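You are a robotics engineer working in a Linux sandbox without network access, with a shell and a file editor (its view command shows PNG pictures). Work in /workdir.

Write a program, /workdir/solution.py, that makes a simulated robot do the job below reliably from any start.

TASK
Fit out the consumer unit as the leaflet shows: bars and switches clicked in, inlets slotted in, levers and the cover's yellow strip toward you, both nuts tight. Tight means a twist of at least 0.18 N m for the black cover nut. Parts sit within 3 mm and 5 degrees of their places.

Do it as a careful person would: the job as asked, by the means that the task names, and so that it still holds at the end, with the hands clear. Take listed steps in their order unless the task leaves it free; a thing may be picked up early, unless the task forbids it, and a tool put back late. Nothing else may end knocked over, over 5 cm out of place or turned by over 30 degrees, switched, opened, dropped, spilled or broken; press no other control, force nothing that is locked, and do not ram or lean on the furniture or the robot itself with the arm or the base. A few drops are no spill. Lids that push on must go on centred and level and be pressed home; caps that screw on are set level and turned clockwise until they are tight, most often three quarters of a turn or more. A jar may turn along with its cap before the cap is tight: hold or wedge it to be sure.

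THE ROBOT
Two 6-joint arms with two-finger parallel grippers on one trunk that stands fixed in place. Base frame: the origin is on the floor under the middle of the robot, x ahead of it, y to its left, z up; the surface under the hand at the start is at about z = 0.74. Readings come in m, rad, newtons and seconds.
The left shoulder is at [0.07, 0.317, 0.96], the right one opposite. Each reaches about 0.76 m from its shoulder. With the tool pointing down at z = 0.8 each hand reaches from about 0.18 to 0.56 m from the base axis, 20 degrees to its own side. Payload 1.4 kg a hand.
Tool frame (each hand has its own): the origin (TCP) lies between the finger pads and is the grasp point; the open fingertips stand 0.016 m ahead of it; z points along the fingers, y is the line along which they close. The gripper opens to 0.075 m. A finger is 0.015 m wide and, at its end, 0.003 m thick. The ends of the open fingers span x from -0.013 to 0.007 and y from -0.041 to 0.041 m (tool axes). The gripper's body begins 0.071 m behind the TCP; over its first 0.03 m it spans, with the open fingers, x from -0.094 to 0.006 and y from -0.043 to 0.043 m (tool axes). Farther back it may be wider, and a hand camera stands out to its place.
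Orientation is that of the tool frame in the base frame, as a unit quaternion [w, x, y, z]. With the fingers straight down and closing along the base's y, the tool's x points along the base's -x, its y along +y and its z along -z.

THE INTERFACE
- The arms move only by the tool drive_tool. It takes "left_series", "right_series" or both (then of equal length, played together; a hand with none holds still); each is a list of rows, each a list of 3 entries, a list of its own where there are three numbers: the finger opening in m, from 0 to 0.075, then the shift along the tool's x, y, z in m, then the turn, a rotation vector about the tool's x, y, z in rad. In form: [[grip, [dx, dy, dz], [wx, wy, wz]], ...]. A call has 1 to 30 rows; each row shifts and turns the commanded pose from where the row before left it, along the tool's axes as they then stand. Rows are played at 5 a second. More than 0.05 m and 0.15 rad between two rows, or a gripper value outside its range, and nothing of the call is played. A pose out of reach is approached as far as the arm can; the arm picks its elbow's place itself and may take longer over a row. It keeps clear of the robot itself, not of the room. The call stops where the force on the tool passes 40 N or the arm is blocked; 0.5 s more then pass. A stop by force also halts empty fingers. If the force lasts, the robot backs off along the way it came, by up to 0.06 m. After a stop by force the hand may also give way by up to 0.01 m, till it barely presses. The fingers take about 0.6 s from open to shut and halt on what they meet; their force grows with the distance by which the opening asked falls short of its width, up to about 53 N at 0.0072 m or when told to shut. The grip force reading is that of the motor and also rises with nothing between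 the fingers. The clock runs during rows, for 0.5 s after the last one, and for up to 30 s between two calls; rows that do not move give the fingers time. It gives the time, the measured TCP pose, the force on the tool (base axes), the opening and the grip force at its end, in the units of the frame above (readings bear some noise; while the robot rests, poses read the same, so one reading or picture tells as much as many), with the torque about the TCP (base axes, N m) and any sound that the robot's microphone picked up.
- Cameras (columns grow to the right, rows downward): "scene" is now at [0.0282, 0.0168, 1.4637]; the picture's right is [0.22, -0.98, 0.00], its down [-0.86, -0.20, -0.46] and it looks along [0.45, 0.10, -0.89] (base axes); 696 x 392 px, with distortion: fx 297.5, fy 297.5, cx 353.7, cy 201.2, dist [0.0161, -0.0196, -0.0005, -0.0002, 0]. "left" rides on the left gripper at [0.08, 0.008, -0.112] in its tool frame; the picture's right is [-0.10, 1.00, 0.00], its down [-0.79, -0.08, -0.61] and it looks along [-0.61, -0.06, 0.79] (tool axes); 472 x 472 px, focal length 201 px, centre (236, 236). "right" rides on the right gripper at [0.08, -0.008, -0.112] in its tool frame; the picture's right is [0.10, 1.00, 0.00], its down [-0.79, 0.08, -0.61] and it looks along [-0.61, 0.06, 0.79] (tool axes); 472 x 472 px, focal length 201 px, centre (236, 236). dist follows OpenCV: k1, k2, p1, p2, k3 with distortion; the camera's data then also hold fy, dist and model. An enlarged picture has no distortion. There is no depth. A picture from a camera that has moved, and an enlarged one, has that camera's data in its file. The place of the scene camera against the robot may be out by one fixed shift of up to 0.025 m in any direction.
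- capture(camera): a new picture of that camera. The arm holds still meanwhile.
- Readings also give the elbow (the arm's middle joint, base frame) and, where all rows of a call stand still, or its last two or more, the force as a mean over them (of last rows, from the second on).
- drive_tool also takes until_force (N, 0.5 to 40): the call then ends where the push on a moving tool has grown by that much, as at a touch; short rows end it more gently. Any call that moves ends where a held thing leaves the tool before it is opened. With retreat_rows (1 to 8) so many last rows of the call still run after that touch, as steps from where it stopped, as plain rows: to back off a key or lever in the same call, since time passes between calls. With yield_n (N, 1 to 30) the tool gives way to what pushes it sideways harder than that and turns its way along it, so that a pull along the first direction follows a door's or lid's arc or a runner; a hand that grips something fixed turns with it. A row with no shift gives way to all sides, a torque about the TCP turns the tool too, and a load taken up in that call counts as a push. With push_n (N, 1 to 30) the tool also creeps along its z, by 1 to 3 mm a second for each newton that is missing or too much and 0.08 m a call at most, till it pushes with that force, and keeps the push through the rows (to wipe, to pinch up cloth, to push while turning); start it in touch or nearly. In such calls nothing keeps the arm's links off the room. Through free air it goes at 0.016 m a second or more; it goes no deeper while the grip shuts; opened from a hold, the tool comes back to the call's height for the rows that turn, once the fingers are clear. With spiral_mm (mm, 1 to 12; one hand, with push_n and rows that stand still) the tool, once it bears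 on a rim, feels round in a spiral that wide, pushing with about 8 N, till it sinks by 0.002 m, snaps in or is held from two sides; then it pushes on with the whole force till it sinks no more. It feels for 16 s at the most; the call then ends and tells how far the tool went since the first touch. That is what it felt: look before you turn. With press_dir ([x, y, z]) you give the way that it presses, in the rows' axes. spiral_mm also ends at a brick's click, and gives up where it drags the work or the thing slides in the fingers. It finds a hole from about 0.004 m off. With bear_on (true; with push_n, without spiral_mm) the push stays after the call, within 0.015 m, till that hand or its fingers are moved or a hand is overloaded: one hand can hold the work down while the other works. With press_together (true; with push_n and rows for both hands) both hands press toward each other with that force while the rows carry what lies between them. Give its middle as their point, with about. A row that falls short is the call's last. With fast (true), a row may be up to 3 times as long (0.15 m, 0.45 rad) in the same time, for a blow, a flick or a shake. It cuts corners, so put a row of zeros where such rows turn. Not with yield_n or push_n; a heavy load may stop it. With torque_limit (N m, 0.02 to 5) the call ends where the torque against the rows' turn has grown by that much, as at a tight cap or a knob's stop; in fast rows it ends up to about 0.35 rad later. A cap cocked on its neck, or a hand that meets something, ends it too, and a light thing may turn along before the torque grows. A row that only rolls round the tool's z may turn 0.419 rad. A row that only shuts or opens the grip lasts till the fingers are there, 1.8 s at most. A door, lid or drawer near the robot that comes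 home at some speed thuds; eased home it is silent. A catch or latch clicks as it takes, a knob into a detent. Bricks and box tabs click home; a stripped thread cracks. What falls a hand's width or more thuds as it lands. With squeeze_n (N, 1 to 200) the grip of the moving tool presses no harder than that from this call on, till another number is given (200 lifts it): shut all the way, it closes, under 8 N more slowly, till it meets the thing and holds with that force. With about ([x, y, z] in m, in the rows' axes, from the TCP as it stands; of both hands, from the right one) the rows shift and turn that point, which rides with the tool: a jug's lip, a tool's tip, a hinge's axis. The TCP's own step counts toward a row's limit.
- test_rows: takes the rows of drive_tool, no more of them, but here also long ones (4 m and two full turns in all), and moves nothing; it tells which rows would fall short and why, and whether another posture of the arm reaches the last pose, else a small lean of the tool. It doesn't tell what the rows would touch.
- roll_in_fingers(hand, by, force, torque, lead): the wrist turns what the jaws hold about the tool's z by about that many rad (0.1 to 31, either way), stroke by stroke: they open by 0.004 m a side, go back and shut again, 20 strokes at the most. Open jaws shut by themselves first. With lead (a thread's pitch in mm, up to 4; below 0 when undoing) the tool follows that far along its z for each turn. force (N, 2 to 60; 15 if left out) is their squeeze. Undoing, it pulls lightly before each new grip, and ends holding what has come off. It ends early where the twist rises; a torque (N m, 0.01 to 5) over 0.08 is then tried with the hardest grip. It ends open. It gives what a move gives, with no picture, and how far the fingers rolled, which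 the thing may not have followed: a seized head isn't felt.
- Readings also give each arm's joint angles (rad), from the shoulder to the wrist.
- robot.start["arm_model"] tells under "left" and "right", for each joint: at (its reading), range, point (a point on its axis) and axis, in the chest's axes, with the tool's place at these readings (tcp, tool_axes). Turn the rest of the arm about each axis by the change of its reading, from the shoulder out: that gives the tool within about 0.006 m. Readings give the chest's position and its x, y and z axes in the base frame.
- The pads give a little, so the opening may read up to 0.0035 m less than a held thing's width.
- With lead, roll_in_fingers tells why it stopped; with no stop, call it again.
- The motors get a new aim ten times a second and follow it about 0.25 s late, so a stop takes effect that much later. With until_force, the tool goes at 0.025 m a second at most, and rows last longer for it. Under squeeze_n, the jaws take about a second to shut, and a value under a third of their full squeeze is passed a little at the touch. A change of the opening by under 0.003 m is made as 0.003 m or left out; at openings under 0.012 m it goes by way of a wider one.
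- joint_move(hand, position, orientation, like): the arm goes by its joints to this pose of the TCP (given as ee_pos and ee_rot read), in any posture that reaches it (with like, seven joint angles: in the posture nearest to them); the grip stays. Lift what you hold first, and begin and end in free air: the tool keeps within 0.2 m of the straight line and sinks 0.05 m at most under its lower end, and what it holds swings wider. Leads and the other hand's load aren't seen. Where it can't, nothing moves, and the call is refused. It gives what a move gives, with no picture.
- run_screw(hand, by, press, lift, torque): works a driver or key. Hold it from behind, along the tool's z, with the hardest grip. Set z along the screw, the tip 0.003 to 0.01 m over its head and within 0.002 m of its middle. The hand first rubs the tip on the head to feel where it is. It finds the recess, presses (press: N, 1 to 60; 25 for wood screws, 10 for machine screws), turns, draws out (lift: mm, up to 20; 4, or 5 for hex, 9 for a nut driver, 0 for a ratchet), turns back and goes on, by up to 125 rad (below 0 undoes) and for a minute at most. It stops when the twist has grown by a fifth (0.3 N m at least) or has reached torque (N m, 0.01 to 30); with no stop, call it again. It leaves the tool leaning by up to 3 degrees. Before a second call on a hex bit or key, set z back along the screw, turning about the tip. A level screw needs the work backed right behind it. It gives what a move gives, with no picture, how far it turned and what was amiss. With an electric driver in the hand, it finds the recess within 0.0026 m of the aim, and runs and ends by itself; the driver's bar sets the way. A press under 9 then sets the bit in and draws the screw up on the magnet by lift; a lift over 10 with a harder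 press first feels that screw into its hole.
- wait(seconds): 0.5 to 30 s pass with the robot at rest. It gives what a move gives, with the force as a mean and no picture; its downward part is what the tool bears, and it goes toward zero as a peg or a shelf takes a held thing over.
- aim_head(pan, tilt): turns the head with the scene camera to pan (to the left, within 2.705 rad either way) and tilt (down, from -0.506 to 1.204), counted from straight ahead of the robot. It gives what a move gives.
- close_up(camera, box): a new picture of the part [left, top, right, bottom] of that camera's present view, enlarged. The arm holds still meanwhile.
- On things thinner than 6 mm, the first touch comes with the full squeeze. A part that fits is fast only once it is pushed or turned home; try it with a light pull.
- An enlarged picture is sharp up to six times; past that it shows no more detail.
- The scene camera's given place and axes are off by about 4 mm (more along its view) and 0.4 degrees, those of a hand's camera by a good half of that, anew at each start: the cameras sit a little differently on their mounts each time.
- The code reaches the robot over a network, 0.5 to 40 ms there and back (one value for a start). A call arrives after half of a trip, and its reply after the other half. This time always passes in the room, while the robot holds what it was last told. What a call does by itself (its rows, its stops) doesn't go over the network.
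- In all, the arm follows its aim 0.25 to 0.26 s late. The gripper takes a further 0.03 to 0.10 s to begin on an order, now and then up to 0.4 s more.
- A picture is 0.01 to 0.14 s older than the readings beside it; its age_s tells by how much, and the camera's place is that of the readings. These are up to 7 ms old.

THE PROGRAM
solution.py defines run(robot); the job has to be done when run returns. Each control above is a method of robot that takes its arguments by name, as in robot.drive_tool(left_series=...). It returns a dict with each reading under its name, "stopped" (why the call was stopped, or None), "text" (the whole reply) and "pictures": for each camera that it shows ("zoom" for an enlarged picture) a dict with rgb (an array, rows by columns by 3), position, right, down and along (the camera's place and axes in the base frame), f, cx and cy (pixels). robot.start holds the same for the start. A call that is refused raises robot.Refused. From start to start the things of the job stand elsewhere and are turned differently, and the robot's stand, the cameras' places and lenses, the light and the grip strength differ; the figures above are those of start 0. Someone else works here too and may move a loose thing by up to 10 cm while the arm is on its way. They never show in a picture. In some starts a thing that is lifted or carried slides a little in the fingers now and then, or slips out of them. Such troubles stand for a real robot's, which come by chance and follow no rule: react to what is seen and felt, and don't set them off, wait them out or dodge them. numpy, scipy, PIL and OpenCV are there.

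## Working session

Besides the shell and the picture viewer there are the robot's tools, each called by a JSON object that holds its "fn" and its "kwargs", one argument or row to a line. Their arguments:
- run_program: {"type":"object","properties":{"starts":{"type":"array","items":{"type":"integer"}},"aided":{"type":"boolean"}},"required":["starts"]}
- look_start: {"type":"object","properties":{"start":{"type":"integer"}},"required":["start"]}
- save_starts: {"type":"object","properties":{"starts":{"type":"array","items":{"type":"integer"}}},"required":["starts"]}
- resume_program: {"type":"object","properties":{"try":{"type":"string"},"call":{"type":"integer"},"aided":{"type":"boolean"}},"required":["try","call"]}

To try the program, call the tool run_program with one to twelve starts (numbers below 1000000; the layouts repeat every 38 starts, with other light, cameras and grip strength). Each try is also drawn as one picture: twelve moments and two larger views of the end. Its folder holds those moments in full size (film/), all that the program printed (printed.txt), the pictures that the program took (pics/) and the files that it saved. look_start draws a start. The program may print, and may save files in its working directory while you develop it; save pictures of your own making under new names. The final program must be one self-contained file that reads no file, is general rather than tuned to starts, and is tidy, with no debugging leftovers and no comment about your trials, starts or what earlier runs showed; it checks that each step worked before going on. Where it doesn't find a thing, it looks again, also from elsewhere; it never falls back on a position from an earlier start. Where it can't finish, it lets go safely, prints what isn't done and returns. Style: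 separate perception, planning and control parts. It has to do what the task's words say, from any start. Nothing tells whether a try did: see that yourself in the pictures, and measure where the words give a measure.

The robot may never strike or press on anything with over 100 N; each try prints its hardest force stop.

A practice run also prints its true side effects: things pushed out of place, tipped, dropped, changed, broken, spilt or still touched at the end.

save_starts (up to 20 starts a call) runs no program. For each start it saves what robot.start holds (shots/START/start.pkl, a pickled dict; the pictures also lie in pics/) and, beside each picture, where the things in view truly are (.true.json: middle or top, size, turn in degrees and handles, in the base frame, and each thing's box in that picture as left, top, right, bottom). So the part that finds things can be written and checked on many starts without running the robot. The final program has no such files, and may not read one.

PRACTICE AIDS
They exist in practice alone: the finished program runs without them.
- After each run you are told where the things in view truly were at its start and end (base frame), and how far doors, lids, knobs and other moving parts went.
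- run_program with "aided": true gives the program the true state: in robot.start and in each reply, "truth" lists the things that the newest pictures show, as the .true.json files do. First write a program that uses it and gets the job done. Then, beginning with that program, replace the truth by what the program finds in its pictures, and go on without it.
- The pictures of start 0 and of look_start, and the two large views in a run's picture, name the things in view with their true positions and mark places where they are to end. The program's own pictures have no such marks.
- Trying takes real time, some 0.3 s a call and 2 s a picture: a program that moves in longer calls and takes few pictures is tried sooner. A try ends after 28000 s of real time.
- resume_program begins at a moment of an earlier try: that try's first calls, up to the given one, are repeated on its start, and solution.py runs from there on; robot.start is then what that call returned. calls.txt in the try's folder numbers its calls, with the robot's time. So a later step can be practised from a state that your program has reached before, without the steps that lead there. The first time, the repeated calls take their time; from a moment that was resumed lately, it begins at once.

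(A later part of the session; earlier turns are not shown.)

View /workdir/runs/055_start113/film.png

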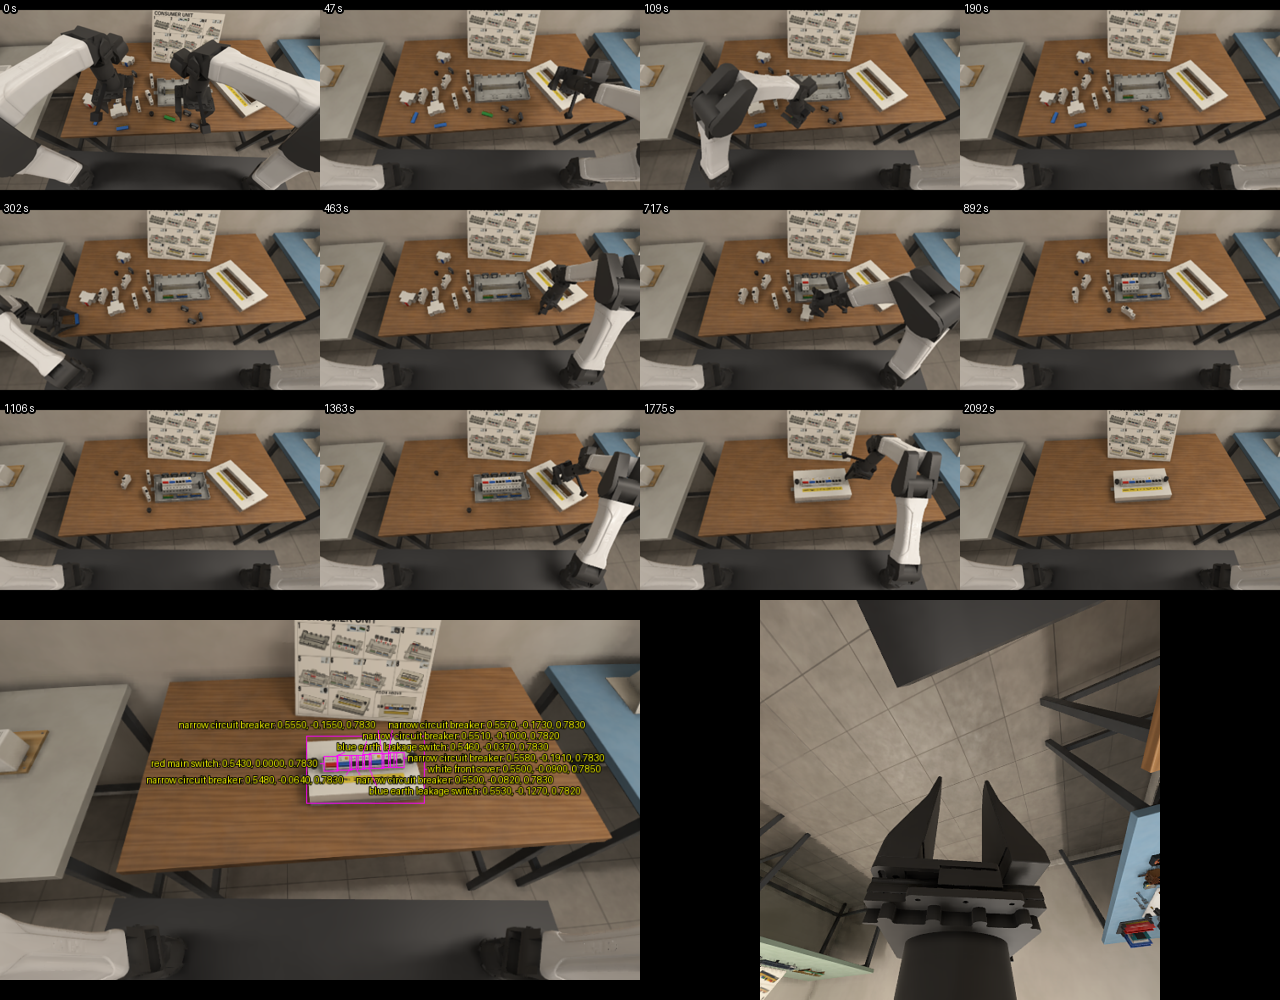

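{"fn": "run_program", "kwargs": {
  "starts": [125,126,127,128,129,130,131,133]
}}

```text
start 125: the program ran to its end; ended at 1794 s after 1013 calls; force stops 0; side effects: none; picture: runs/056_start125/film.png
truly, at the start (base frame, m): cable inlet middle [0.629, 0.03, 0.758], turned -123.0 degrees; cable inlet middle [0.391, -0.28, 0.758], turned 161.0 degrees; cable inlet middle [0.271, -0.053, 0.758], turned 74.0 degrees; cable inlet middle [0.344, -0.216, 0.758], turned 59.0 degrees; white front cover middle [0.432, -0.48, 0.763], turned 141.0 degrees; red main switch middle [0.734, 0.317, 0.758], turned 144.0 degrees; blue earth leakage switch middle [0.71, 0.23, 0.758], turned -98.0 degrees; narrow circuit breaker middle [0.624, 0.115, 0.776], turned -101.0 degrees; narrow circuit breaker middle [0.572, 0.302, 0.776], turned -108.0 degrees; narrow circuit breaker middle [0.509, 0.259, 0.776], turned -99.0 degrees; blue earth leakage switch middle [0.581, 0.412, 0.758], turned 110.0 degrees; narrow circuit breaker middle [0.398, 0.182, 0.776], turned -105.0 degrees; narrow circuit breaker middle [0.511, 0.168, 0.776], turned -102.0 degrees; narrow circuit breaker middle [0.336, 0.033, 0.776], turned -117.0 degrees; green earth bar middle [0.373, 0.253, 0.746], turned 6.0 degrees; blue neutral bar middle [0.444, 0.335, 0.746], turned -126.0 degrees
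truly, at the end (base frame, m): cable inlet middle [0.542, -0.205, 0.762], turned 77.0 degrees; cable inlet middle [0.554, -0.15, 0.762], turned 77.0 degrees; white front cover middle [0.482, -0.107, 0.785], turned -103.0 degrees; red main switch middle [0.503, -0.017, 0.783], turned -103.0 degrees; blue earth leakage switch middle [0.475, -0.141, 0.783], turned -103.0 degrees; narrow circuit breaker middle [0.46, -0.203, 0.783], turned -103.0 degrees; narrow circuit breaker middle [0.464, -0.186, 0.783], turned -103.0 degrees; narrow circuit breaker middle [0.481, -0.115, 0.783], turned -103.0 degrees; blue earth leakage switch middle [0.495, -0.052, 0.783], turned -103.0 degrees; narrow circuit breaker middle [0.485, -0.097, 0.783], turned -103.0 degrees; narrow circuit breaker middle [0.468, -0.168, 0.783], turned -103.0 degrees; narrow circuit breaker middle [0.489, -0.079, 0.783], turned -103.0 degrees; green earth bar middle [0.436, -0.013, 0.756], turned 77.0 degrees; blue neutral bar middle [0.418, -0.091, 0.756], turned -103.0 degrees; blue neutral bar middle [0.401, -0.169, 0.756], turned 77.0 degrees; black cover nut middle [0.513, 0.029, 0.809], turned -88.0 degrees
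The consumer unit is fitted out.

start 126: the program ran to its end; ended at 1990 s after 1174 calls; force stops 0; side effects: none; picture: runs/056_start126/film.png
truly, at the start (base frame, m): cable inlet middle [0.299, 0.185, 0.758], turned 86.0 degrees; cable inlet middle [0.316, 0.105, 0.758], turned 123.0 degrees; cable inlet middle [0.347, 0.046, 0.758], turned 173.0 degrees; cable inlet middle [0.316, 0.004, 0.758], turned 126.0 degrees; white front cover middle [0.383, -0.412, 0.763], turned 147.0 degrees; red main switch middle [0.696, 0.432, 0.758], turned 106.0 degrees; blue earth leakage switch middle [0.709, 0.135, 0.758], turned 6.0 degrees; narrow circuit breaker middle [0.6, 0.146, 0.776], turned -117.0 degrees; narrow circuit breaker middle [0.571, 0.349, 0.776], turned -98.0 degrees; narrow circuit breaker middle [0.541, 0.309, 0.776], turned -96.0 degrees; blue earth leakage switch middle [0.668, 0.268, 0.758], turned 147.0 degrees; narrow circuit breaker middle [0.49, 0.276, 0.776], turned -98.0 degrees; narrow circuit breaker middle [0.364, 0.18, 0.776], turned -67.0 degrees; narrow circuit breaker middle [0.489, 0.179, 0.776], turned -108.0 degrees; green earth bar middle [0.362, 0.375, 0.746], turned 116.0 degrees; blue neutral bar middle [0.471, 0.371, 0.746], turned -116.0 degrees
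truly, at the end (base frame, m): white front cover middle [0.491, -0.052, 0.785], turned -100.0 degrees; red main switch middle [0.506, 0.037, 0.783], turned -100.0 degrees; blue earth leakage switch middle [0.484, -0.089, 0.783], turned -100.0 degrees; narrow circuit breaker middle [0.479, -0.116, 0.783], turned -100.0 degrees; narrow circuit breaker middle [0.476, -0.134, 0.783], turned -101.0 degrees; narrow circuit breaker middle [0.489, -0.062, 0.783], turned -100.0 degrees; blue earth leakage switch middle [0.5, 0.001, 0.783], turned -100.0 degrees; narrow circuit breaker middle [0.473, -0.152, 0.783], turned -100.0 degrees; narrow circuit breaker middle [0.495, -0.026, 0.783], turned -100.0 degrees; narrow circuit breaker middle [0.492, -0.044, 0.783], turned -100.0 degrees; blue neutral bar middle [0.425, -0.041, 0.756], turned 80.0 degrees; black cover nut middle [0.515, 0.083, 0.809], turned -155.0 degrees; black cover nut middle [0.466, -0.189, 0.809], turned -27.0 degrees
Setback at the main switch (part 8): a main switch is no longer where it was.
Setback at the breaker (part 11): the right arm fell short: stopped in row 7 (right hand): the held thing left the tool; the commanded pose is now the measured one.
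Setback at the leakage switch (part 13): the fingers did not get round the leakage switch.
The consumer unit is fitted out.

start 127: the program ran to its end; ended at 1678 s after 937 calls; force stops 0; side effects: none; picture: runs/056_start127/film.png
truly, at the start (base frame, m): cable inlet middle [0.219, 0.078, 0.758], turned -147.0 degrees; cable inlet middle [0.219, -0.004, 0.758], turned 58.0 degrees; cable inlet middle [0.258, -0.176, 0.758], turned -45.0 degrees; cable inlet middle [0.268, -0.235, 0.758], turned 127.0 degrees; white front cover middle [0.469, -0.473, 0.763], turned -166.0 degrees; red main switch middle [0.58, 0.449, 0.758], turned 180.0 degrees; blue earth leakage switch middle [0.561, 0.327, 0.758], turned 6.0 degrees; narrow circuit breaker middle [0.576, 0.059, 0.776], turned -94.0 degrees; narrow circuit breaker middle [0.474, 0.211, 0.776], turned -77.0 degrees; narrow circuit breaker middle [0.381, 0.318, 0.776], turned -124.0 degrees; blue earth leakage switch middle [0.261, 0.266, 0.758], turned 43.0 degrees; narrow circuit breaker middle [0.404, 0.258, 0.776], turned -94.0 degrees; narrow circuit breaker middle [0.373, 0.184, 0.776], turned -91.0 degrees; narrow circuit breaker middle [0.414, 0.14, 0.776], turned -81.0 degrees; green earth bar middle [0.242, -0.08, 0.746], turned 146.0 degrees; blue neutral bar middle [0.198, 0.408, 0.746], turned 136.0 degrees
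truly, at the end (base frame, m): white front cover middle [0.41, -0.073, 0.785], turned -91.0 degrees; red main switch middle [0.411, 0.018, 0.783], turned -91.0 degrees; blue earth leakage switch middle [0.409, -0.11, 0.783], turned -91.0 degrees; narrow circuit breaker middle [0.408, -0.174, 0.783], turned -92.0 degrees; narrow circuit breaker middle [0.409, -0.083, 0.783], turned -91.0 degrees; narrow circuit breaker middle [0.408, -0.155, 0.783], turned -91.0 degrees; blue earth leakage switch middle [0.41, -0.019, 0.783], turned -91.0 degrees; narrow circuit breaker middle [0.408, -0.137, 0.783], turned -91.0 degrees; narrow circuit breaker middle [0.41, -0.046, 0.783], turned -91.0 degrees; narrow circuit breaker middle [0.41, -0.064, 0.783], turned -91.0 degrees; blue neutral bar middle [0.343, -0.072, 0.756], turned -91.0 degrees; blue neutral bar middle [0.342, -0.152, 0.756], turned -91.0 degrees; black cover nut middle [0.412, 0.065, 0.809], turned 155.0 degrees; black cover nut middle [0.407, -0.211, 0.809], turned -85.0 degrees
The consumer unit is fitted out.

start 128: the program ran to its end; ended at 1683 s after 966 calls; force stops 0; side effects: none; picture: runs/056_start128/film.png
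truly, at the start (base frame, m): cable inlet middle [0.269, 0.278, 0.758], turned 143.0 degrees; cable inlet middle [0.353, 0.297, 0.758], turned 104.0 degrees; cable inlet middle [0.283, -0.11, 0.758], turned -97.0 degrees; cable inlet middle [0.254, -0.059, 0.758], turned -98.0 degrees; white front cover middle [0.322, -0.421, 0.763], turned 55.0 degrees; red main switch middle [0.474, 0.47, 0.758], turned -78.0 degrees; blue earth leakage switch middle [0.627, 0.446, 0.758], turned -48.0 degrees; narrow circuit breaker middle [0.6, 0.123, 0.776], turned -109.0 degrees; narrow circuit breaker middle [0.579, 0.344, 0.776], turned -83.0 degrees; narrow circuit breaker middle [0.475, 0.33, 0.776], turned -125.0 degrees; blue earth leakage switch middle [0.553, 0.246, 0.776], turned -82.0 degrees; narrow circuit breaker middle [0.435, 0.269, 0.776], turned -80.0 degrees; narrow circuit breaker middle [0.432, 0.209, 0.776], turned -106.0 degrees; narrow circuit breaker middle [0.424, 0.168, 0.776], turned -99.0 degrees; green earth bar middle [0.269, 0.073, 0.746], turned -175.0 degrees; blue neutral bar middle [0.361, 0.375, 0.746], turned -89.0 degrees
truly, at the end (base frame, m): cable inlet middle [0.511, -0.095, 0.762], turned -99.0 degrees; cable inlet middle [0.519, -0.04, 0.762], turned -98.0 degrees; white front cover middle [0.436, -0.057, 0.785], turned -98.0 degrees; red main switch middle [0.448, 0.033, 0.783], turned -98.0 degrees; blue earth leakage switch middle [0.43, -0.093, 0.783], turned -98.0 degrees; narrow circuit breaker middle [0.421, -0.156, 0.783], turned -98.0 degrees; narrow circuit breaker middle [0.424, -0.138, 0.783], turned -98.0 degrees; narrow circuit breaker middle [0.426, -0.12, 0.783], turned -98.0 degrees; blue earth leakage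 switch middle [0.443, -0.003, 0.783], turned -98.0 degrees; narrow circuit breaker middle [0.439, -0.03, 0.783], turned -98.0 degrees; narrow circuit breaker middle [0.434, -0.066, 0.783], turned -99.0 degrees; narrow circuit breaker middle [0.437, -0.048, 0.783], turned -98.0 degrees; black cover nut middle [0.416, -0.193, 0.809], turned 171.0 degrees; black cover nut middle [0.455, 0.08, 0.809], turned 72.0 degrees
Setback at the neutral bar (part 3): a main switch is no longer where it was.
The consumer unit is fitted out.

start 129: the program ran to its end; ended at 1946 s after 1124 calls; force stops 0; side effects: none; picture: runs/056_start129/film.png
truly, at the start (base frame, m): cable inlet middle [0.389, -0.179, 0.758], turned -171.0 degrees; cable inlet middle [0.359, -0.003, 0.758], turned -116.0 degrees; cable inlet middle [0.309, -0.057, 0.758], turned -110.0 degrees; cable inlet middle [0.393, -0.073, 0.758], turned 171.0 degrees; white front cover middle [0.521, -0.362, 0.763], turned 170.0 degrees; red main switch middle [0.747, 0.353, 0.758], turned 3.0 degrees; blue earth leakage switch middle [0.494, 0.462, 0.758], turned -127.0 degrees; narrow circuit breaker middle [0.713, 0.135, 0.776], turned -82.0 degrees; narrow circuit breaker middle [0.498, 0.378, 0.776], turned -90.0 degrees; narrow circuit breaker middle [0.485, 0.332, 0.776], turned -78.0 degrees; blue earth leakage switch middle [0.382, 0.325, 0.758], turned 174.0 degrees; narrow circuit breaker middle [0.499, 0.277, 0.776], turned -78.0 degrees; narrow circuit breaker middle [0.624, 0.204, 0.776], turned -103.0 degrees; narrow circuit breaker middle [0.407, 0.153, 0.776], turned -92.0 degrees; green earth bar middle [0.388, 0.073, 0.746], turned -101.0 degrees; blue neutral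 bar middle [0.605, 0.304, 0.746], turned 131.0 degrees
truly, at the end (base frame, m): cable inlet middle [0.62, -0.013, 0.762], turned 89.0 degrees; cable inlet middle [0.621, 0.042, 0.762], turned -91.0 degrees; white front cover middle [0.539, -0.04, 0.785], turned -91.0 degrees; red main switch middle [0.54, 0.05, 0.783], turned -90.0 degrees; blue earth leakage switch middle [0.539, -0.077, 0.783], turned -90.0 degrees; narrow circuit breaker middle [0.538, -0.141, 0.783], turned -91.0 degrees; narrow circuit breaker middle [0.539, -0.105, 0.783], turned -91.0 degrees; narrow circuit breaker middle [0.54, -0.032, 0.783], turned -91.0 degrees; blue earth leakage switch middle [0.54, 0.014, 0.783], turned -91.0 degrees; narrow circuit breaker middle [0.539, -0.05, 0.783], turned -91.0 degrees; narrow circuit breaker middle [0.539, -0.123, 0.783], turned -91.0 degrees; narrow circuit breaker middle [0.54, -0.014, 0.783], turned -91.0 degrees; black cover nut middle [0.541, 0.097, 0.809], turned -72.0 degrees; black cover nut middle [0.538, -0.179, 0.809], turned 53.0 degrees
Setback at the leakage switch (part 9): the leakage switch is not where it should be.
The consumer unit is fitted out.

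start 130: the program ran to its end; ended at 1732 s after 991 calls; force stops 0; side effects: none; picture: runs/056_start130/film.png
truly, at the start (base frame, m): cable inlet middle [0.347, 0.245, 0.758], turned 84.0 degrees; cable inlet middle [0.283, -0.022, 0.758], turned 58.0 degrees; cable inlet middle [0.263, 0.118, 0.758], turned 156.0 degrees; cable inlet middle [0.346, 0.015, 0.758], turned -35.0 degrees; white front cover middle [0.444, -0.288, 0.763], turned -165.0 degrees; red main switch middle [0.675, 0.502, 0.758], turned -85.0 degrees; blue earth leakage switch middle [0.378, 0.617, 0.758], turned 74.0 degrees; narrow circuit breaker middle [0.535, 0.287, 0.776], turned -84.0 degrees; narrow circuit breaker middle [0.531, 0.385, 0.776], turned -70.0 degrees; narrow circuit breaker middle [0.402, 0.451, 0.776], turned -83.0 degrees; blue earth leakage switch middle [0.649, 0.275, 0.758], turned -9.0 degrees; narrow circuit breaker middle [0.384, 0.4, 0.776], turned -100.0 degrees; narrow circuit breaker middle [0.42, 0.336, 0.776], turned -89.0 degrees; narrow circuit breaker middle [0.434, 0.268, 0.776], turned -68.0 degrees; green earth bar middle [0.413, 0.533, 0.746], turned -162.0 degrees; blue neutral bar middle [0.276, 0.416, 0.746], turned 15.0 degrees
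truly, at the end (base frame, m): cable inlet middle [0.553, 0.152, 0.762], turned -88.0 degrees; cable inlet middle [0.558, 0.04, 0.762], turned -88.0 degrees; cable inlet middle [0.555, 0.095, 0.762], turned -88.0 degrees; cable inlet middle [0.56, -0.016, 0.762], turned 92.0 degrees; white front cover middle [0.477, 0.065, 0.785], turned -88.0 degrees; red main switch middle [0.473, 0.155, 0.783], turned -88.0 degrees; blue earth leakage switch middle [0.474, 0.119, 0.783], turned -88.0 degrees; narrow circuit breaker middle [0.48, -0.017, 0.783], turned -88.0 degrees; narrow circuit breaker middle [0.479, 0.001, 0.783], turned -88.0 degrees; narrow circuit breaker middle [0.477, 0.055, 0.783], turned -88.0 degrees; blue earth leakage switch middle [0.478, 0.028, 0.783], turned -88.0 degrees; narrow circuit breaker middle [0.481, -0.036, 0.783], turned -88.0 degrees; narrow circuit breaker middle [0.476, 0.074, 0.783], turned -88.0 degrees; narrow circuit breaker middle [0.475, 0.092, 0.783], turned -88.0 degrees; blue neutral bar middle [0.41, 0.062, 0.756], turned -88.0 degrees; blue neutral bar middle [0.414, -0.018, 0.756], turned 92.0 degrees
Setback at the leakage switch (part 13): the fingers did not get round the leakage switch.
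The consumer unit is fitted out.

start 131: the program ran to its end; ended at 1640 s after 925 calls; force stops 0; side effects: none; picture: runs/056_start131/film.png
truly, at the start (base frame, m): cable inlet middle [0.204, 0.008, 0.758], turned -57.0 degrees; cable inlet middle [0.271, -0.018, 0.758], turned -160.0 degrees; cable inlet middle [0.215, -0.076, 0.758], turned -39.0 degrees; cable inlet middle [0.487, -0.195, 0.758], turned -127.0 degrees; white front cover middle [0.323, -0.447, 0.763], turned -97.0 degrees; red main switch middle [0.588, 0.3, 0.758], turned 120.0 degrees; blue earth leakage switch middle [0.694, 0.214, 0.758], turned -112.0 degrees; narrow circuit breaker middle [0.511, 0.132, 0.776], turned -137.0 degrees; narrow circuit breaker middle [0.443, 0.38, 0.776], turned -119.0 degrees; narrow circuit breaker middle [0.458, 0.308, 0.776], turned -101.0 degrees; blue earth leakage switch middle [0.579, 0.207, 0.776], turned -99.0 degrees; narrow circuit breaker middle [0.45, 0.251, 0.776], turned -86.0 degrees; narrow circuit breaker middle [0.429, 0.204, 0.776], turned -98.0 degrees; narrow circuit breaker middle [0.377, 0.174, 0.776], turned -103.0 degrees; green earth bar middle [0.318, 0.277, 0.746], turned 26.0 degrees; blue neutral bar middle [0.254, 0.139, 0.746], turned 151.0 degrees
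truly, at the end (base frame, m): white front cover middle [0.406, -0.07, 0.785], turned -103.0 degrees; red main switch middle [0.426, 0.019, 0.783], turned -103.0 degrees; blue earth leakage switch middle [0.397, -0.105, 0.783], turned -104.0 degrees; narrow circuit breaker middle [0.386, -0.149, 0.783], turned -104.0 degrees; narrow circuit breaker middle [0.382, -0.167, 0.783], turned -104.0 degrees; narrow circuit breaker middle [0.39, -0.132, 0.783], turned -103.0 degrees; blue earth leakage switch middle [0.418, -0.016, 0.783], turned -103.0 degrees; narrow circuit breaker middle [0.403, -0.078, 0.783], turned -103.0 degrees; narrow circuit breaker middle [0.407, -0.061, 0.783], turned -104.0 degrees; narrow circuit breaker middle [0.411, -0.043, 0.783], turned -104.0 degrees; green earth bar middle [0.359, 0.023, 0.756], turned -103.0 degrees; blue neutral bar middle [0.341, -0.054, 0.756], turned -103.0 degrees; blue neutral bar middle [0.322, -0.132, 0.756], turned 77.0 degrees; black cover nut middle [0.437, 0.065, 0.809], turned 131.0 degrees; black cover nut middle [0.373, -0.204, 0.809], turned 118.0 degrees
The consumer unit is fitted out.

start 133: the program ran to its end; ended at 2571 s after 1517 calls; force stops 0; side effects: none; picture: runs/056_start133/film.png
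truly, at the start (base frame, m): cable inlet middle [0.29, -0.318, 0.758], turned 41.0 degrees; cable inlet middle [0.343, -0.205, 0.758], turned 99.0 degrees; cable inlet middle [0.353, -0.292, 0.758], turned 39.0 degrees; cable inlet middle [0.464, -0.321, 0.758], turned 157.0 degrees; white front cover middle [0.529, -0.477, 0.763], turned -12.0 degrees; red main switch middle [0.348, 0.16, 0.758], turned -28.0 degrees; blue earth leakage switch middle [0.59, 0.259, 0.776], turned -85.0 degrees; narrow circuit breaker middle [0.661, 0.005, 0.776], turned -58.0 degrees; narrow circuit breaker middle [0.423, 0.317, 0.776], turned -83.0 degrees; narrow circuit breaker middle [0.475, 0.235, 0.776], turned -87.0 degrees; blue earth leakage switch middle [0.639, 0.168, 0.758], turned -84.0 degrees; narrow circuit breaker middle [0.469, 0.197, 0.776], turned -93.0 degrees; narrow circuit breaker middle [0.515, 0.131, 0.776], turned -76.0 degrees; narrow circuit breaker middle [0.524, 0.078, 0.776], turned -82.0 degrees; green earth bar middle [0.322, 0.304, 0.746], turned -133.0 degrees; blue neutral bar middle [0.378, 0.407, 0.746], turned 150.0 degrees
truly, at the end (base frame, m): cable inlet middle [0.586, -0.046, 0.762], turned 90.0 degrees; white front cover middle [0.506, -0.129, 0.786], turned 90.0 degrees; red main switch middle [0.506, -0.039, 0.783], turned -90.0 degrees; blue earth leakage switch middle [0.506, -0.075, 0.783], turned -90.0 degrees; narrow circuit breaker middle [0.506, -0.23, 0.783], turned -91.0 degrees; narrow circuit breaker middle [0.506, -0.102, 0.783], turned -90.0 degrees; narrow circuit breaker middle [0.506, -0.139, 0.783], turned -91.0 degrees; blue earth leakage switch middle [0.506, -0.166, 0.783], turned -91.0 degrees; narrow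 circuit breaker middle [0.506, -0.121, 0.783], turned -90.0 degrees; narrow circuit breaker middle [0.506, -0.193, 0.783], turned -90.0 degrees; narrow circuit breaker middle [0.506, -0.212, 0.783], turned -90.0 degrees; black cover nut middle [0.343, -0.056, 0.753], turned 102.0 degrees; black cover nut middle [0.494, 0.363, 0.753], turned -110.0 degrees
Setback at the cover (part 17): the cover does not go into its place.
Setback at the cover (part 17): the cover has not stayed in its place.
Setback at the cover (part 17): the cover is not where it should be.
Setback at the cover (part 17): no cover is within reach.
Setback at the cover (part 17): no cover is within reach.
Setback at the cover (part 17): no cover is within reach.
Setback at the cover (part 17): no cover is within reach.
Setback at the cover (part 17): no cover is within reach.
Setback at the cover (part 17): no cover is within reach.
Setback at the cover (part 17): no cover is within reach.
Setback at the cover (part 17): no cover is within reach.
Setback at the cover (part 17): no cover is within reach.
Setback at the cover (part 17): no cover is within reach.
Setback at the cover (part 17): no cover is within reach.
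Setback at the cover (part 17): no cover is within reach.
Setback at the cover (part 17): no cover is within reach.
Setback at the cover (part 17): no cover is within reach.
Setback at the cover (part 17): no cover is within reach.
Stopping: no cover is within reach.
Not done: cover (part 17), nut (part 18), nut (part 19).
```

View /workdir/runs/056_start133/film.png

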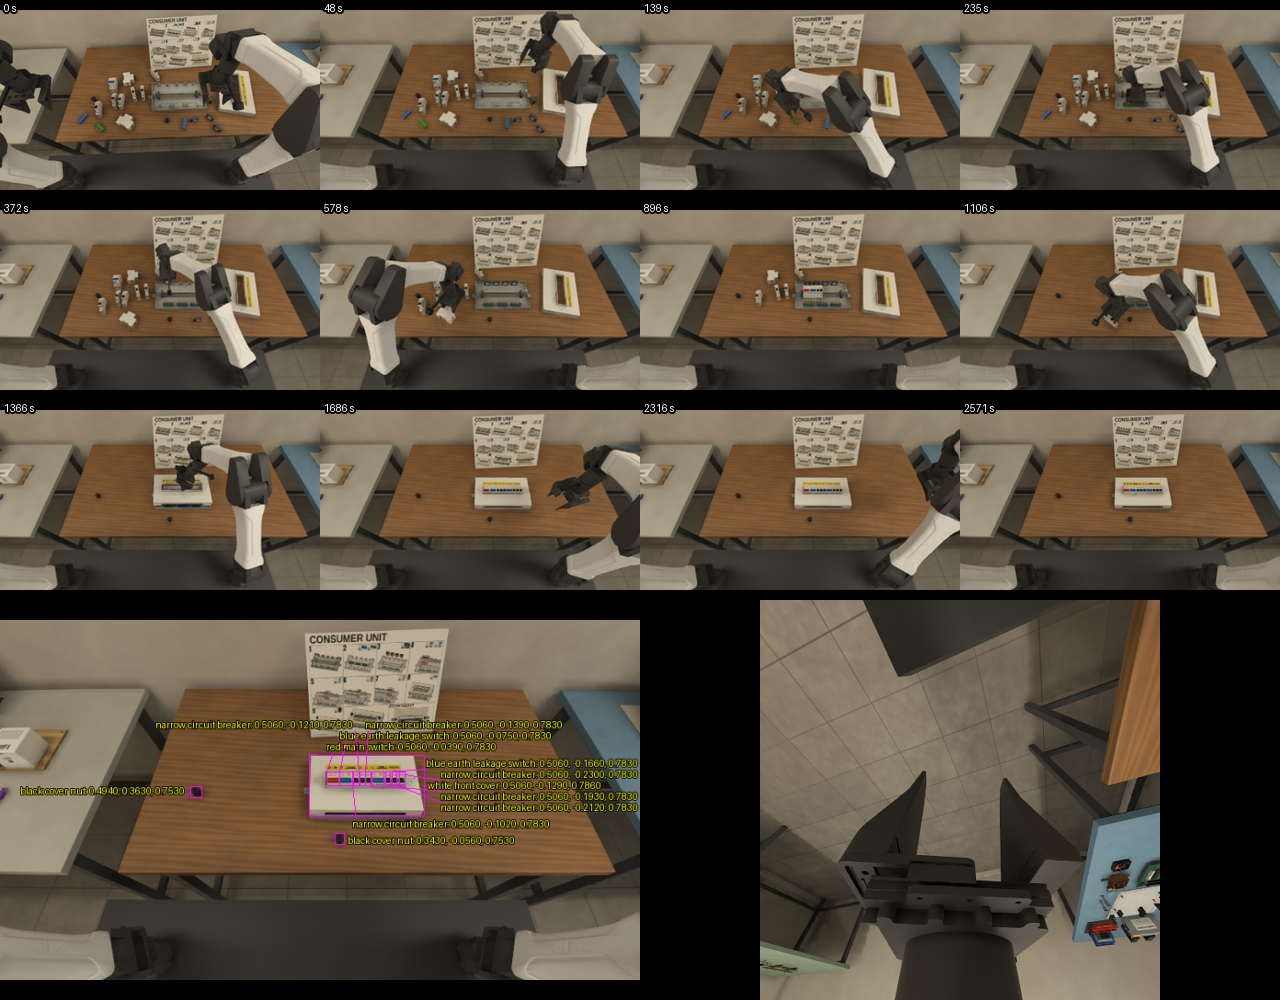

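```bash
cd /workdir/dev; cat src/e_detect.py
```

```text
# ======================================================================================
# Perception: finding things on the table
# ======================================================================================

USUAL_UPS = {"main switch": (EZ, EX, -EX), "leakage switch": (EZ, EX, -EX),
             "earth bar": (EZ, EY), "neutral bar": (EZ, EY), "leaflet": (rot(25 * DEG * EX) @ EZ,)}
FALLEN_UPS = {"main switch": (EY, -EY), "leakage switch": (EY, -EY), "breaker": (EX, -EX, EY, -EY),
              "earth bar": (EX,), "neutral bar": (EX,), "inlet": (EY,), "nut": (-EZ, unit((0, 1, 0.31)))}
CLEAR_CONTRAST = 0.3


def stitched(tiles):
    """One picture's data from enlarged parts of the same view."""
    f = np.mean([t["f"] for t in tiles])
    low = np.min([-np.array([t["cx"], t["cy"]]) / t["f"] for t in tiles], 0)
    high = np.max([(np.array(t["rgb"].shape[1::-1]) - (t["cx"], t["cy"])) / t["f"] for t in tiles], 0)
    (width, height), (cx, cy) = ((high - low) * f).astype(int), -low * f
    rgb = np.zeros((height, width, 3), np.uint8)
    for t in tiles:
        k = f / t["f"]
        warp = np.array([[k, 0, cx - 0.5 - k * (t["cx"] + 1.5)], [0, k, cy - 0.5 - k * (t["cy"] + 1.5)]])
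        padded = cv2.copyMakeBorder(t["rgb"], 2, 2, 2, 2, cv2.BORDER_REPLICATE)
        cv2.warpAffine(padded, warp, (width, height), rgb, cv2.INTER_LINEAR, cv2.BORDER_TRANSPARENT)
    return dict(tiles[0], rgb=rgb, f=f, cx=cx, cy=cy)


def coloured_like(picture, body, others, count=900):
    """How well a body's colours match the picture: the share, and a weighted area (cm2)."""
    pixels, step = picture.grid(apply(body.T, body.shape.corners), count)
    scenery = Scenery(picture, [body] + list(others))
    solid, depth, shade = scenery.cast(pixels)
    mine = (scenery.body[solid] == 0) & ~scenery.metal[solid]
    due, seen = classify(scenery.colour)[solid[mine]], picture.classes_at(pixels[mine])
    plain = np.isin(due, (LIGHT, DARK))
    shaded = (shade[:, 0] < 0.9 * scenery.colour[solid, 0])[mine]  # a colour may not show on such a face
    match = np.where(due == seen, 1, np.where(plain, 0.4 * np.isin(seen, (LIGHT, DARK)), 0.7 * (shaded & (seen == DARK))))
    area = (100 * step * depth[mine] / picture.f) ** 2
    return match.sum() / (len(match) + 1), float((area * np.where(plain, 2 * match - 1, 4 * match - 1)).sum())


def interfere(a, b):
    """Whether two bodies would take up the same room."""
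    for one, other in ((a, b), (b, a)):
        core = one.shape.middle + 0.7 * (one.shape.points[:60] - one.shape.middle)
        heights = other.shape.planes[..., :3] @ apply(inv(other.T) @ one.T, core).T - other.shape.planes[..., 3:]
        if (heights < 0).all(1).any(0).mean() > 0.15:
            return True
    return False


def near(body, others, margin=0.02):
    return [other for other in others if other is not body
            and np.linalg.norm(other.middle - body.middle) < other.shape.radius + body.shape.radius + margin]


def refit(picture, body, others, starts, freedom, turn_price=0):
    """Fits a body anew from several starting poses, leaves it at the best one and gives its support."""
    before, best, most = body.T, body.T, 0
    for body.T in starts:
        support = Fit([picture], [body], [freedom()], others, (20, 10, 5, 3), 200).support()[0]
        support -= turn_price * max(gap(body.T, before)[1] - 3 * DEG, 0)
        if support > most + 0.02:
            best, most = body.T, support
        if most > 0.8:
            break
    body.T = best
    return most


def refit_resting(picture, body, others):
    steps = sorted(itertools.product((0, -1, 1, -2, 2), repeat=2), key=np.linalg.norm)
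    starts = [shifted(body.T, (7 * MM * x, 7 * MM * y, 0)) for x, y in steps]
    return refit(picture, body, others, starts, lambda: sliding(body, 6 * MM, 10 * DEG))


def refit_held(picture, body, others, tool):
    """Fits a thing that may have slid between the pads or, less likely, swung there."""
    steps = sorted(itertools.product((0, -1, 1, -2), (0, -1, 1, -2, 2)), key=np.linalg.norm)
    pad, axes = apply(tool, PAD), tool[:3, :3]
    starts = [raised(turned(body.T, 12 * DEG * swing * axes[:, 1], pad), 6 * MM * rise) for rise, swing in steps]
    shift, turn = np.array([3, 1, 3]) * MM, np.array([1.5, 6, 1.5]) * DEG
    return refit(picture, body, others, starts, lambda: Freedom([body], pad, shift, turn, axes), turn_price=0.8)


def refit_tumbled(picture, body, others):
    """Fits a thing that may lean on others, from ever more distant starting poses."""
    random = np.random.default_rng(0)
    starts = [shifted(turned(body.T, random.normal(0, 0.25 * s, 3), body.middle), random.normal((0, 0, 0.008 * s), 0.008 * s))
              for s in np.linspace(0, 1, 40)]
    return refit(picture, body, others, starts, lambda: Freedom([body], body.middle, 4 * MM, 10 * DEG))


def both_ways(T):
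    return [T, T @ pose(rotation=rot(np.pi * EZ))]


def lever_contrast(picture, body, others):
    """How much darker a switch's nose is where its lever should be than on the other side; 0 if that is not in view."""
    pixels, step = picture.grid(apply(body.T, body.shape.corners[NOSE]), 3000)
    solids = np.array([Scenery(picture, [Body(body.kind, T)] + others).cast(pixels)[0] for T in both_ways(body.T)])
    due, opposite = np.isin(solids, LEVER) & (solids[::-1] == NOSE)
    if min(due.sum(), opposite.sum()) * step ** 2 < 150:
        return 0
    whiteness = np.log(sample(picture.image, pixels[None])[0].min(1) + 12)
    return np.median(whiteness[opposite]) - np.median(whiteness[due])


def read_lever(picture, body, others):
    """Settles the side of a switch's lever and notes how red it is; the outline tells neither."""
    kinds = WIDE_SWITCHES if body.kind in WIDE_SWITCHES else [body.kind]
    poses, contrast = both_ways(body.T), lever_contrast(picture, body, others)
    match = np.array([[coloured_like(picture, Body(kind, T), others, 5000)[1] for T in poses] for kind in kinds])
    reverse = contrast < 0 if abs(contrast) > CLEAR_CONTRAST else match[:, 1].max() > match[:, 0].max() + 0.03
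    body.T = poses[int(reverse)]
    body.redness += match[0].max() - match[-1].max()


def lever_as_due(picture, body, others):
    """Whether a switch that is in plain view has its lever on the due side and in the due colour."""
    T = body.T
    read_lever(picture, body, others)
    return gap(body.T, T)[1] < 1 and body.redness * (1 if body.kind == "main switch" else -1) > -1


def sort_wide_switches(bodies):
    """Makes the reddest of the wide switches the main one."""
    wide = sorted((body for body in bodies if body.kind in WIDE_SWITCHES), key=lambda body: -body.redness)
    for body, kind in zip(wide, sorted((body.kind for body in wide), key=WIDE_SWITCHES.index)):
        body.kind = kind


class Finder:
    """Searches a picture, laid flat on the table's plane, for the top views of things."""
    CELL = 1.25 * MM
    DIRECTIONS = 8

    def __init__(self, picture, low=(0.05, -0.9), high=(1.25, 0.9)):
        self.picture, self.low = picture, np.array(low)
        x, y = np.mgrid[low[0]:high[0]:self.CELL, low[1]:high[1]:self.CELL]
        pixels = picture.project(np.dstack([x, y, np.full_like(x, TABLE_Z)])).astype(np.float32)
        self.seen = picture.holds(pixels)
        self.classes = cv2.remap(picture.classes, pixels, None, cv2.INTER_NEAREST, borderValue=DARK)
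        self.table = self._table_outline()
        self.on_table = cv2.fillConvexPoly(np.zeros_like(self.classes), self.table, 1)
        flat = cv2.GaussianBlur(np.log(sample(picture.image, pixels) + 12) @ CONTRAST.T.astype(np.float32), (0, 0), 0.6)
        dx, dy = (cv2.Sobel(flat, -1, *order, scale=0.25) for order in ((0, 1), (1, 0)))
        twice, strength = (dx + 1j * dy) ** 2 @ np.ones(3, np.complex64), (dx * dx + dy * dy).sum(2)
        self.direction = self._direction(np.angle(twice) / 2)
        self.edge = (strength > 0.06 ** 2) & (cv2.dilate(self.classes, np.ones((3, 3))) != WOODEN)

    def _direction(self, angle):
        return np.round(angle / np.pi * self.DIRECTIONS).astype(int) % self.DIRECTIONS

    def _table_outline(self):
        wood = cv2.morphologyEx((self.classes == WOODEN).astype(np.uint8), cv2.MORPH_OPEN, np.ones((7, 7)))
        pieces = cv2.findContours(wood, cv2.RETR_EXTERNAL, cv2.CHAIN_APPROX_SIMPLE)[0]
        return cv2.convexHull(max(pieces, key=cv2.contourArea, default=np.zeros((1, 1, 2), np.int32)))

    @functools.cache
    def _marks(self, stride):
        """For each cell, bits for its colour class and for the directions of the edges near it."""
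        marks = np.left_shift(1 << self.DIRECTIONS, self.classes.astype(np.uint16))
        disc = cv2.getStructuringElement(cv2.MORPH_ELLIPSE, (stride + 1 | 1,) * 2)
        for d in range(self.DIRECTIONS):
            marks |= cv2.dilate((self.edge & (self.direction == d)).astype(np.uint8), disc) << d
        return (marks * self.on_table).ravel()

    @staticmethod
    @functools.cache
    def _top_view(kind, up):
        """Points on a resting thing with their colour bits, and points on its edges with their normals' angles."""
        body = Body(kind, resting(kind, up))
        view = {"rgb": np.zeros((400, 400, 3)), "f": 3 * 180 / body.shape.radius, "cx": 200, "cy": 200}
        above = Picture(view, None, pose((0, 0, TABLE_Z + 3), np.diag([1, -1, -1])))
        pixels, _ = above.grid(apply(body.T, body.shape.corners), 400)
        scenery = Scenery(above, [body])
        solid, depth, _ = scenery.cast(pixels)
        hits = np.random.default_rng(0).permutation(np.flatnonzero((solid >= 0) & (depth > 2.9)))[:40]
        faces = apply(above.T, above.rays(pixels[hits]) * depth[hits, None])
        bits = 1 << Finder.DIRECTIONS + classify(scenery.colour[solid[hits]]).astype(int)
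        bits |= scenery.metal[solid[hits]] << Finder.DIRECTIONS + WOODEN
        faces[::4] = faces[::4] * (0.9, 0.9, 0) + (0, 0, TABLE_Z + 5 * MM)
        bits[::4] = 0xFE << Finder.DIRECTIONS
        outline = Outline(above, [body], most=600)
        outline.keep(outline.local[:, 2] > 2.9)
        beside = np.vstack([outline.pixels + side * 12 * outline.across for side in SIDES])
        bare = np.random.default_rng(0).permutation(np.flatnonzero(scenery.cast(beside)[0] < 0))[:24]
        around = apply(above.T, above.rays(beside[bare]) * np.tile(outline.local[:, 2], 2)[bare, None])
        faces, bits = np.vstack([faces, around]), np.r_[bits, [1 << Finder.DIRECTIONS + WOODEN] * len(bare)]
        edges, along = apply(body.T, outline.points[:60]), outline.directions[:60] @ body.T[:3, :3].T
        return faces, bits.astype(np.uint16), edges, np.arctan2(along[:, 1], along[:, 0]) + np.pi / 2

    def guesses(self, kind, up, taken, count):
        """The best matching places of a thing that rests with this axis up, away from those taken."""
        faces, bits, edges, normals = self._top_view(kind, tuple(up))
        radius, eye = SHAPES[kind].radius, self.picture.T[:3, 3]
        stride = 7 if radius > 0.1 else 3 if radius > 0.05 else 2
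        marks = self._marks(stride)
        room = cv2.erode(self.on_table, np.ones((9, 9)))
        room &= cv2.dilate((self.seen & (self.classes != WOODEN)).astype(np.uint8), np.ones((stride ** 2,) * 2))
        for body in taken:
            corners = apply(body.T, body.shape.corners)
            behind = self.picture.on_level(self.picture.project(corners), np.minimum(corners[..., 2:], TABLE_Z + 0.03))
            for hidden in (behind[..., 1::-1] - self.low[::-1]) / self.CELL:
                cv2.fillConvexPoly(room, cv2.convexHull(np.clip(hidden, -3000, 3000).astype(np.int32)), 0)
        places = self.low + np.argwhere(room[::stride, ::stride]) * stride * self.CELL

        def cells(xy):
            return (np.round(xy / self.CELL) @ (self.classes.shape[1], 1)).astype(np.int32)

        points = np.vstack([faces, edges])
        spread = ((eye[2] - TABLE_Z) / np.maximum(eye[2] - points[:, 2], 0.02))[:, None]
        starts = cells(spread[:, None] * (places - eye[:2]))
        found = [np.zeros((0, 4))]
        for yaw in np.arange(0, 2 * np.pi, 1.2 * stride * self.CELL / radius):
            offsets = cells(spread * (points @ rot(yaw * EZ).T)[:, :2] + eye[:2] - self.low)[:, None]
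            due = np.r_[bits, 1 << self._direction(normals + yaw - 0.12) | 1 << self._direction(normals + yaw + 0.12)]
            due = due.astype(np.uint16)[:, None]
            likely = np.flatnonzero((marks.take(starts[:10] + offsets[:10], mode="clip") & due[:10] > 0).sum(0) >= 5)
            hits = marks.take(starts[:, likely] + offsets, mode="clip") & due > 0
            score = (hits[:len(faces)].mean(0) + hits[len(faces):].mean(0)) / 2
            found.append(np.column_stack([score, places[likely], np.full(len(likely), yaw)])[score > 0.4])
        found, best = np.vstack(found), []
        while len(found) and len(best) < count:
            _, x, y, yaw = found[found[:, 0].argmax()]
            best.append(Body(kind, resting(kind, up, x, y, yaw)))
            found = found[np.hypot(found[:, 1] - x, found[:, 2] - y) > 0.4 * radius]
        return best

    def find(self, kinds, known, thorough=False):
        """Bodies of the listed kinds, as far as the picture shows them beside those known."""
        wanted, found, options = list(kinds), [], []
        for kind in dict.fromkeys(wanted):
            for up in USUAL_UPS.get(kind, (EZ,)) + FALLEN_UPS.get(kind, ()) * thorough:
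                options += self.guesses(kind, up, known, wanted.count(kind) + 3)
        options += [other for body in options * thorough for other in self._beside(body, 5 * MM)]
        worth = {body: self._worth(body, known, 0.45) for body in options}
        while worth and max(worth.values()) > 0:
            guess = max(worth, key=worth.get)
            del worth[guess]
            body = self.polished(guess, known + found) if guess.kind in wanted else None
            if body and not any(interfere(body, other) for other in near(body, known + found)):
                wanted.remove(body.kind)
                found.append(body)
                for other in near(body, worth):
                    worth[other] = 0 if interfere(body, other) else self._worth(other, known + found, 0.45)
        for body in found:
            if body.kind in SWITCHES:
                read_lever(self.picture, body, near(body, known + found))
        return found + self.find(wanted, known + found, thorough) if found and wanted else found

    @staticmethod
    def _beside(body, distance):
        level_axes = [axis for axis in body.T[:3, :3].T if abs(axis[2]) < 0.1]
        return [Body(body.kind, shifted(body.T, side * distance * axis)) for axis in level_axes for side in SIDES]

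    def polished(self, guess, known):
        """The best fit near a guess; rows of holes and screws also fit one step further on."""
        options = [guess] + self._beside(guess, 8 * MM)
        worth = [self._worth(body, known, 0.62) for body in options]
        return options[np.argmax(worth)] if max(worth) > 0 else None

    def _worth(self, body, known, least):
        others = near(body, known)
        fit = Fit([self.picture], [body], [sliding(body, 4 * MM, 8 * DEG)], others, reaches=(6, 3), most=150)
        share, area = coloured_like(self.picture, body, others, 400)
        support, _ = fit.support()
        body.q = (round(support, 2), round(share, 2))
        return area * support ** 6 if support > least and share > 0.5 else 0

    def find_large(self, kind, known):
        """The one large thing of this kind, in a picture whose camera may be higher or lower than given."""
        options = []
        for guess in self.guesses(kind, USUAL_UPS.get(kind, (EZ,))[0], known, 3):
            for body in (guess, Body(kind, turned(guess.T, np.pi * EZ))):
                view = copy.copy(self.picture)
                freedoms = [sliding(body, 0.01, 3 * DEG), Freedom([view], body.middle, (0, 0, 0.015), 0, view.T[:3, :3])]
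                options.append((Fit([view], [body], freedoms, known, (14, 7, 3), 120).support()[0], body))
        support, body = max(options, key=lambda option: option[0], default=(0, None))
        return [body] if support > 0.3 else []


def find_trunk(picture):
    """The robot's own plate in the frame of a scene picture, by its front and side edges."""
    high, steps = SHAPES["trunk"].corners[0].max(0), np.arange(-32, 33) * MM

    def edge(points, outward):
        colours = np.log(sample(picture.image, picture.project(points[:, None] + steps[:, None] * outward)) + 12)
        change = np.minimum(np.linalg.norm(colours[:, 2:] - colours[:, :-2], axis=2), 0.3).mean(0)
        return steps[1:][np.argmax(change > 0.75 * change.max())]

    x = edge(np.linspace(high * (1, -0.9, 1), high * (1, 0.9, 1), 200), EX)
    y = edge(high + np.outer(x - np.linspace(0.003, 0.02, 20), EX), EY)
    return Body("trunk", pose((x, y, 0)))


def survey(picture, kinds):
    """The table's outline, the things on it and the trunk; sets the camera's height and tilt right on the way."""
    def settle(bodies, spread, reaches):
        camera = Freedom([picture], picture.T[:3, 3], (0, 0, 0.015), (0.3 * DEG, 0.3 * DEG, 0))
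        Fit([picture], bodies, [camera] + [sliding(body, spread, 2 * DEG) for body in bodies], (), reaches, 150)

    finder, bodies = Finder(picture), []
    for kind in ("leaflet", "unit", "cover"):
        bodies += finder.find_large(kind, bodies)
    if bodies:
        settle(bodies, 0.02, (16, 8, 4))
        finder = Finder(picture)
        bodies = [finder.polished(body, []) or body for body in bodies]
        bodies += finder.find([kind for kind in kinds if kind != "cover"], bodies)
        sort_wide_switches(bodies)
        settle(bodies, 0.01, (3, 3))
    return finder.low + finder.table[:, 0, ::-1] * finder.CELL, bodies, find_trunk(picture)
```

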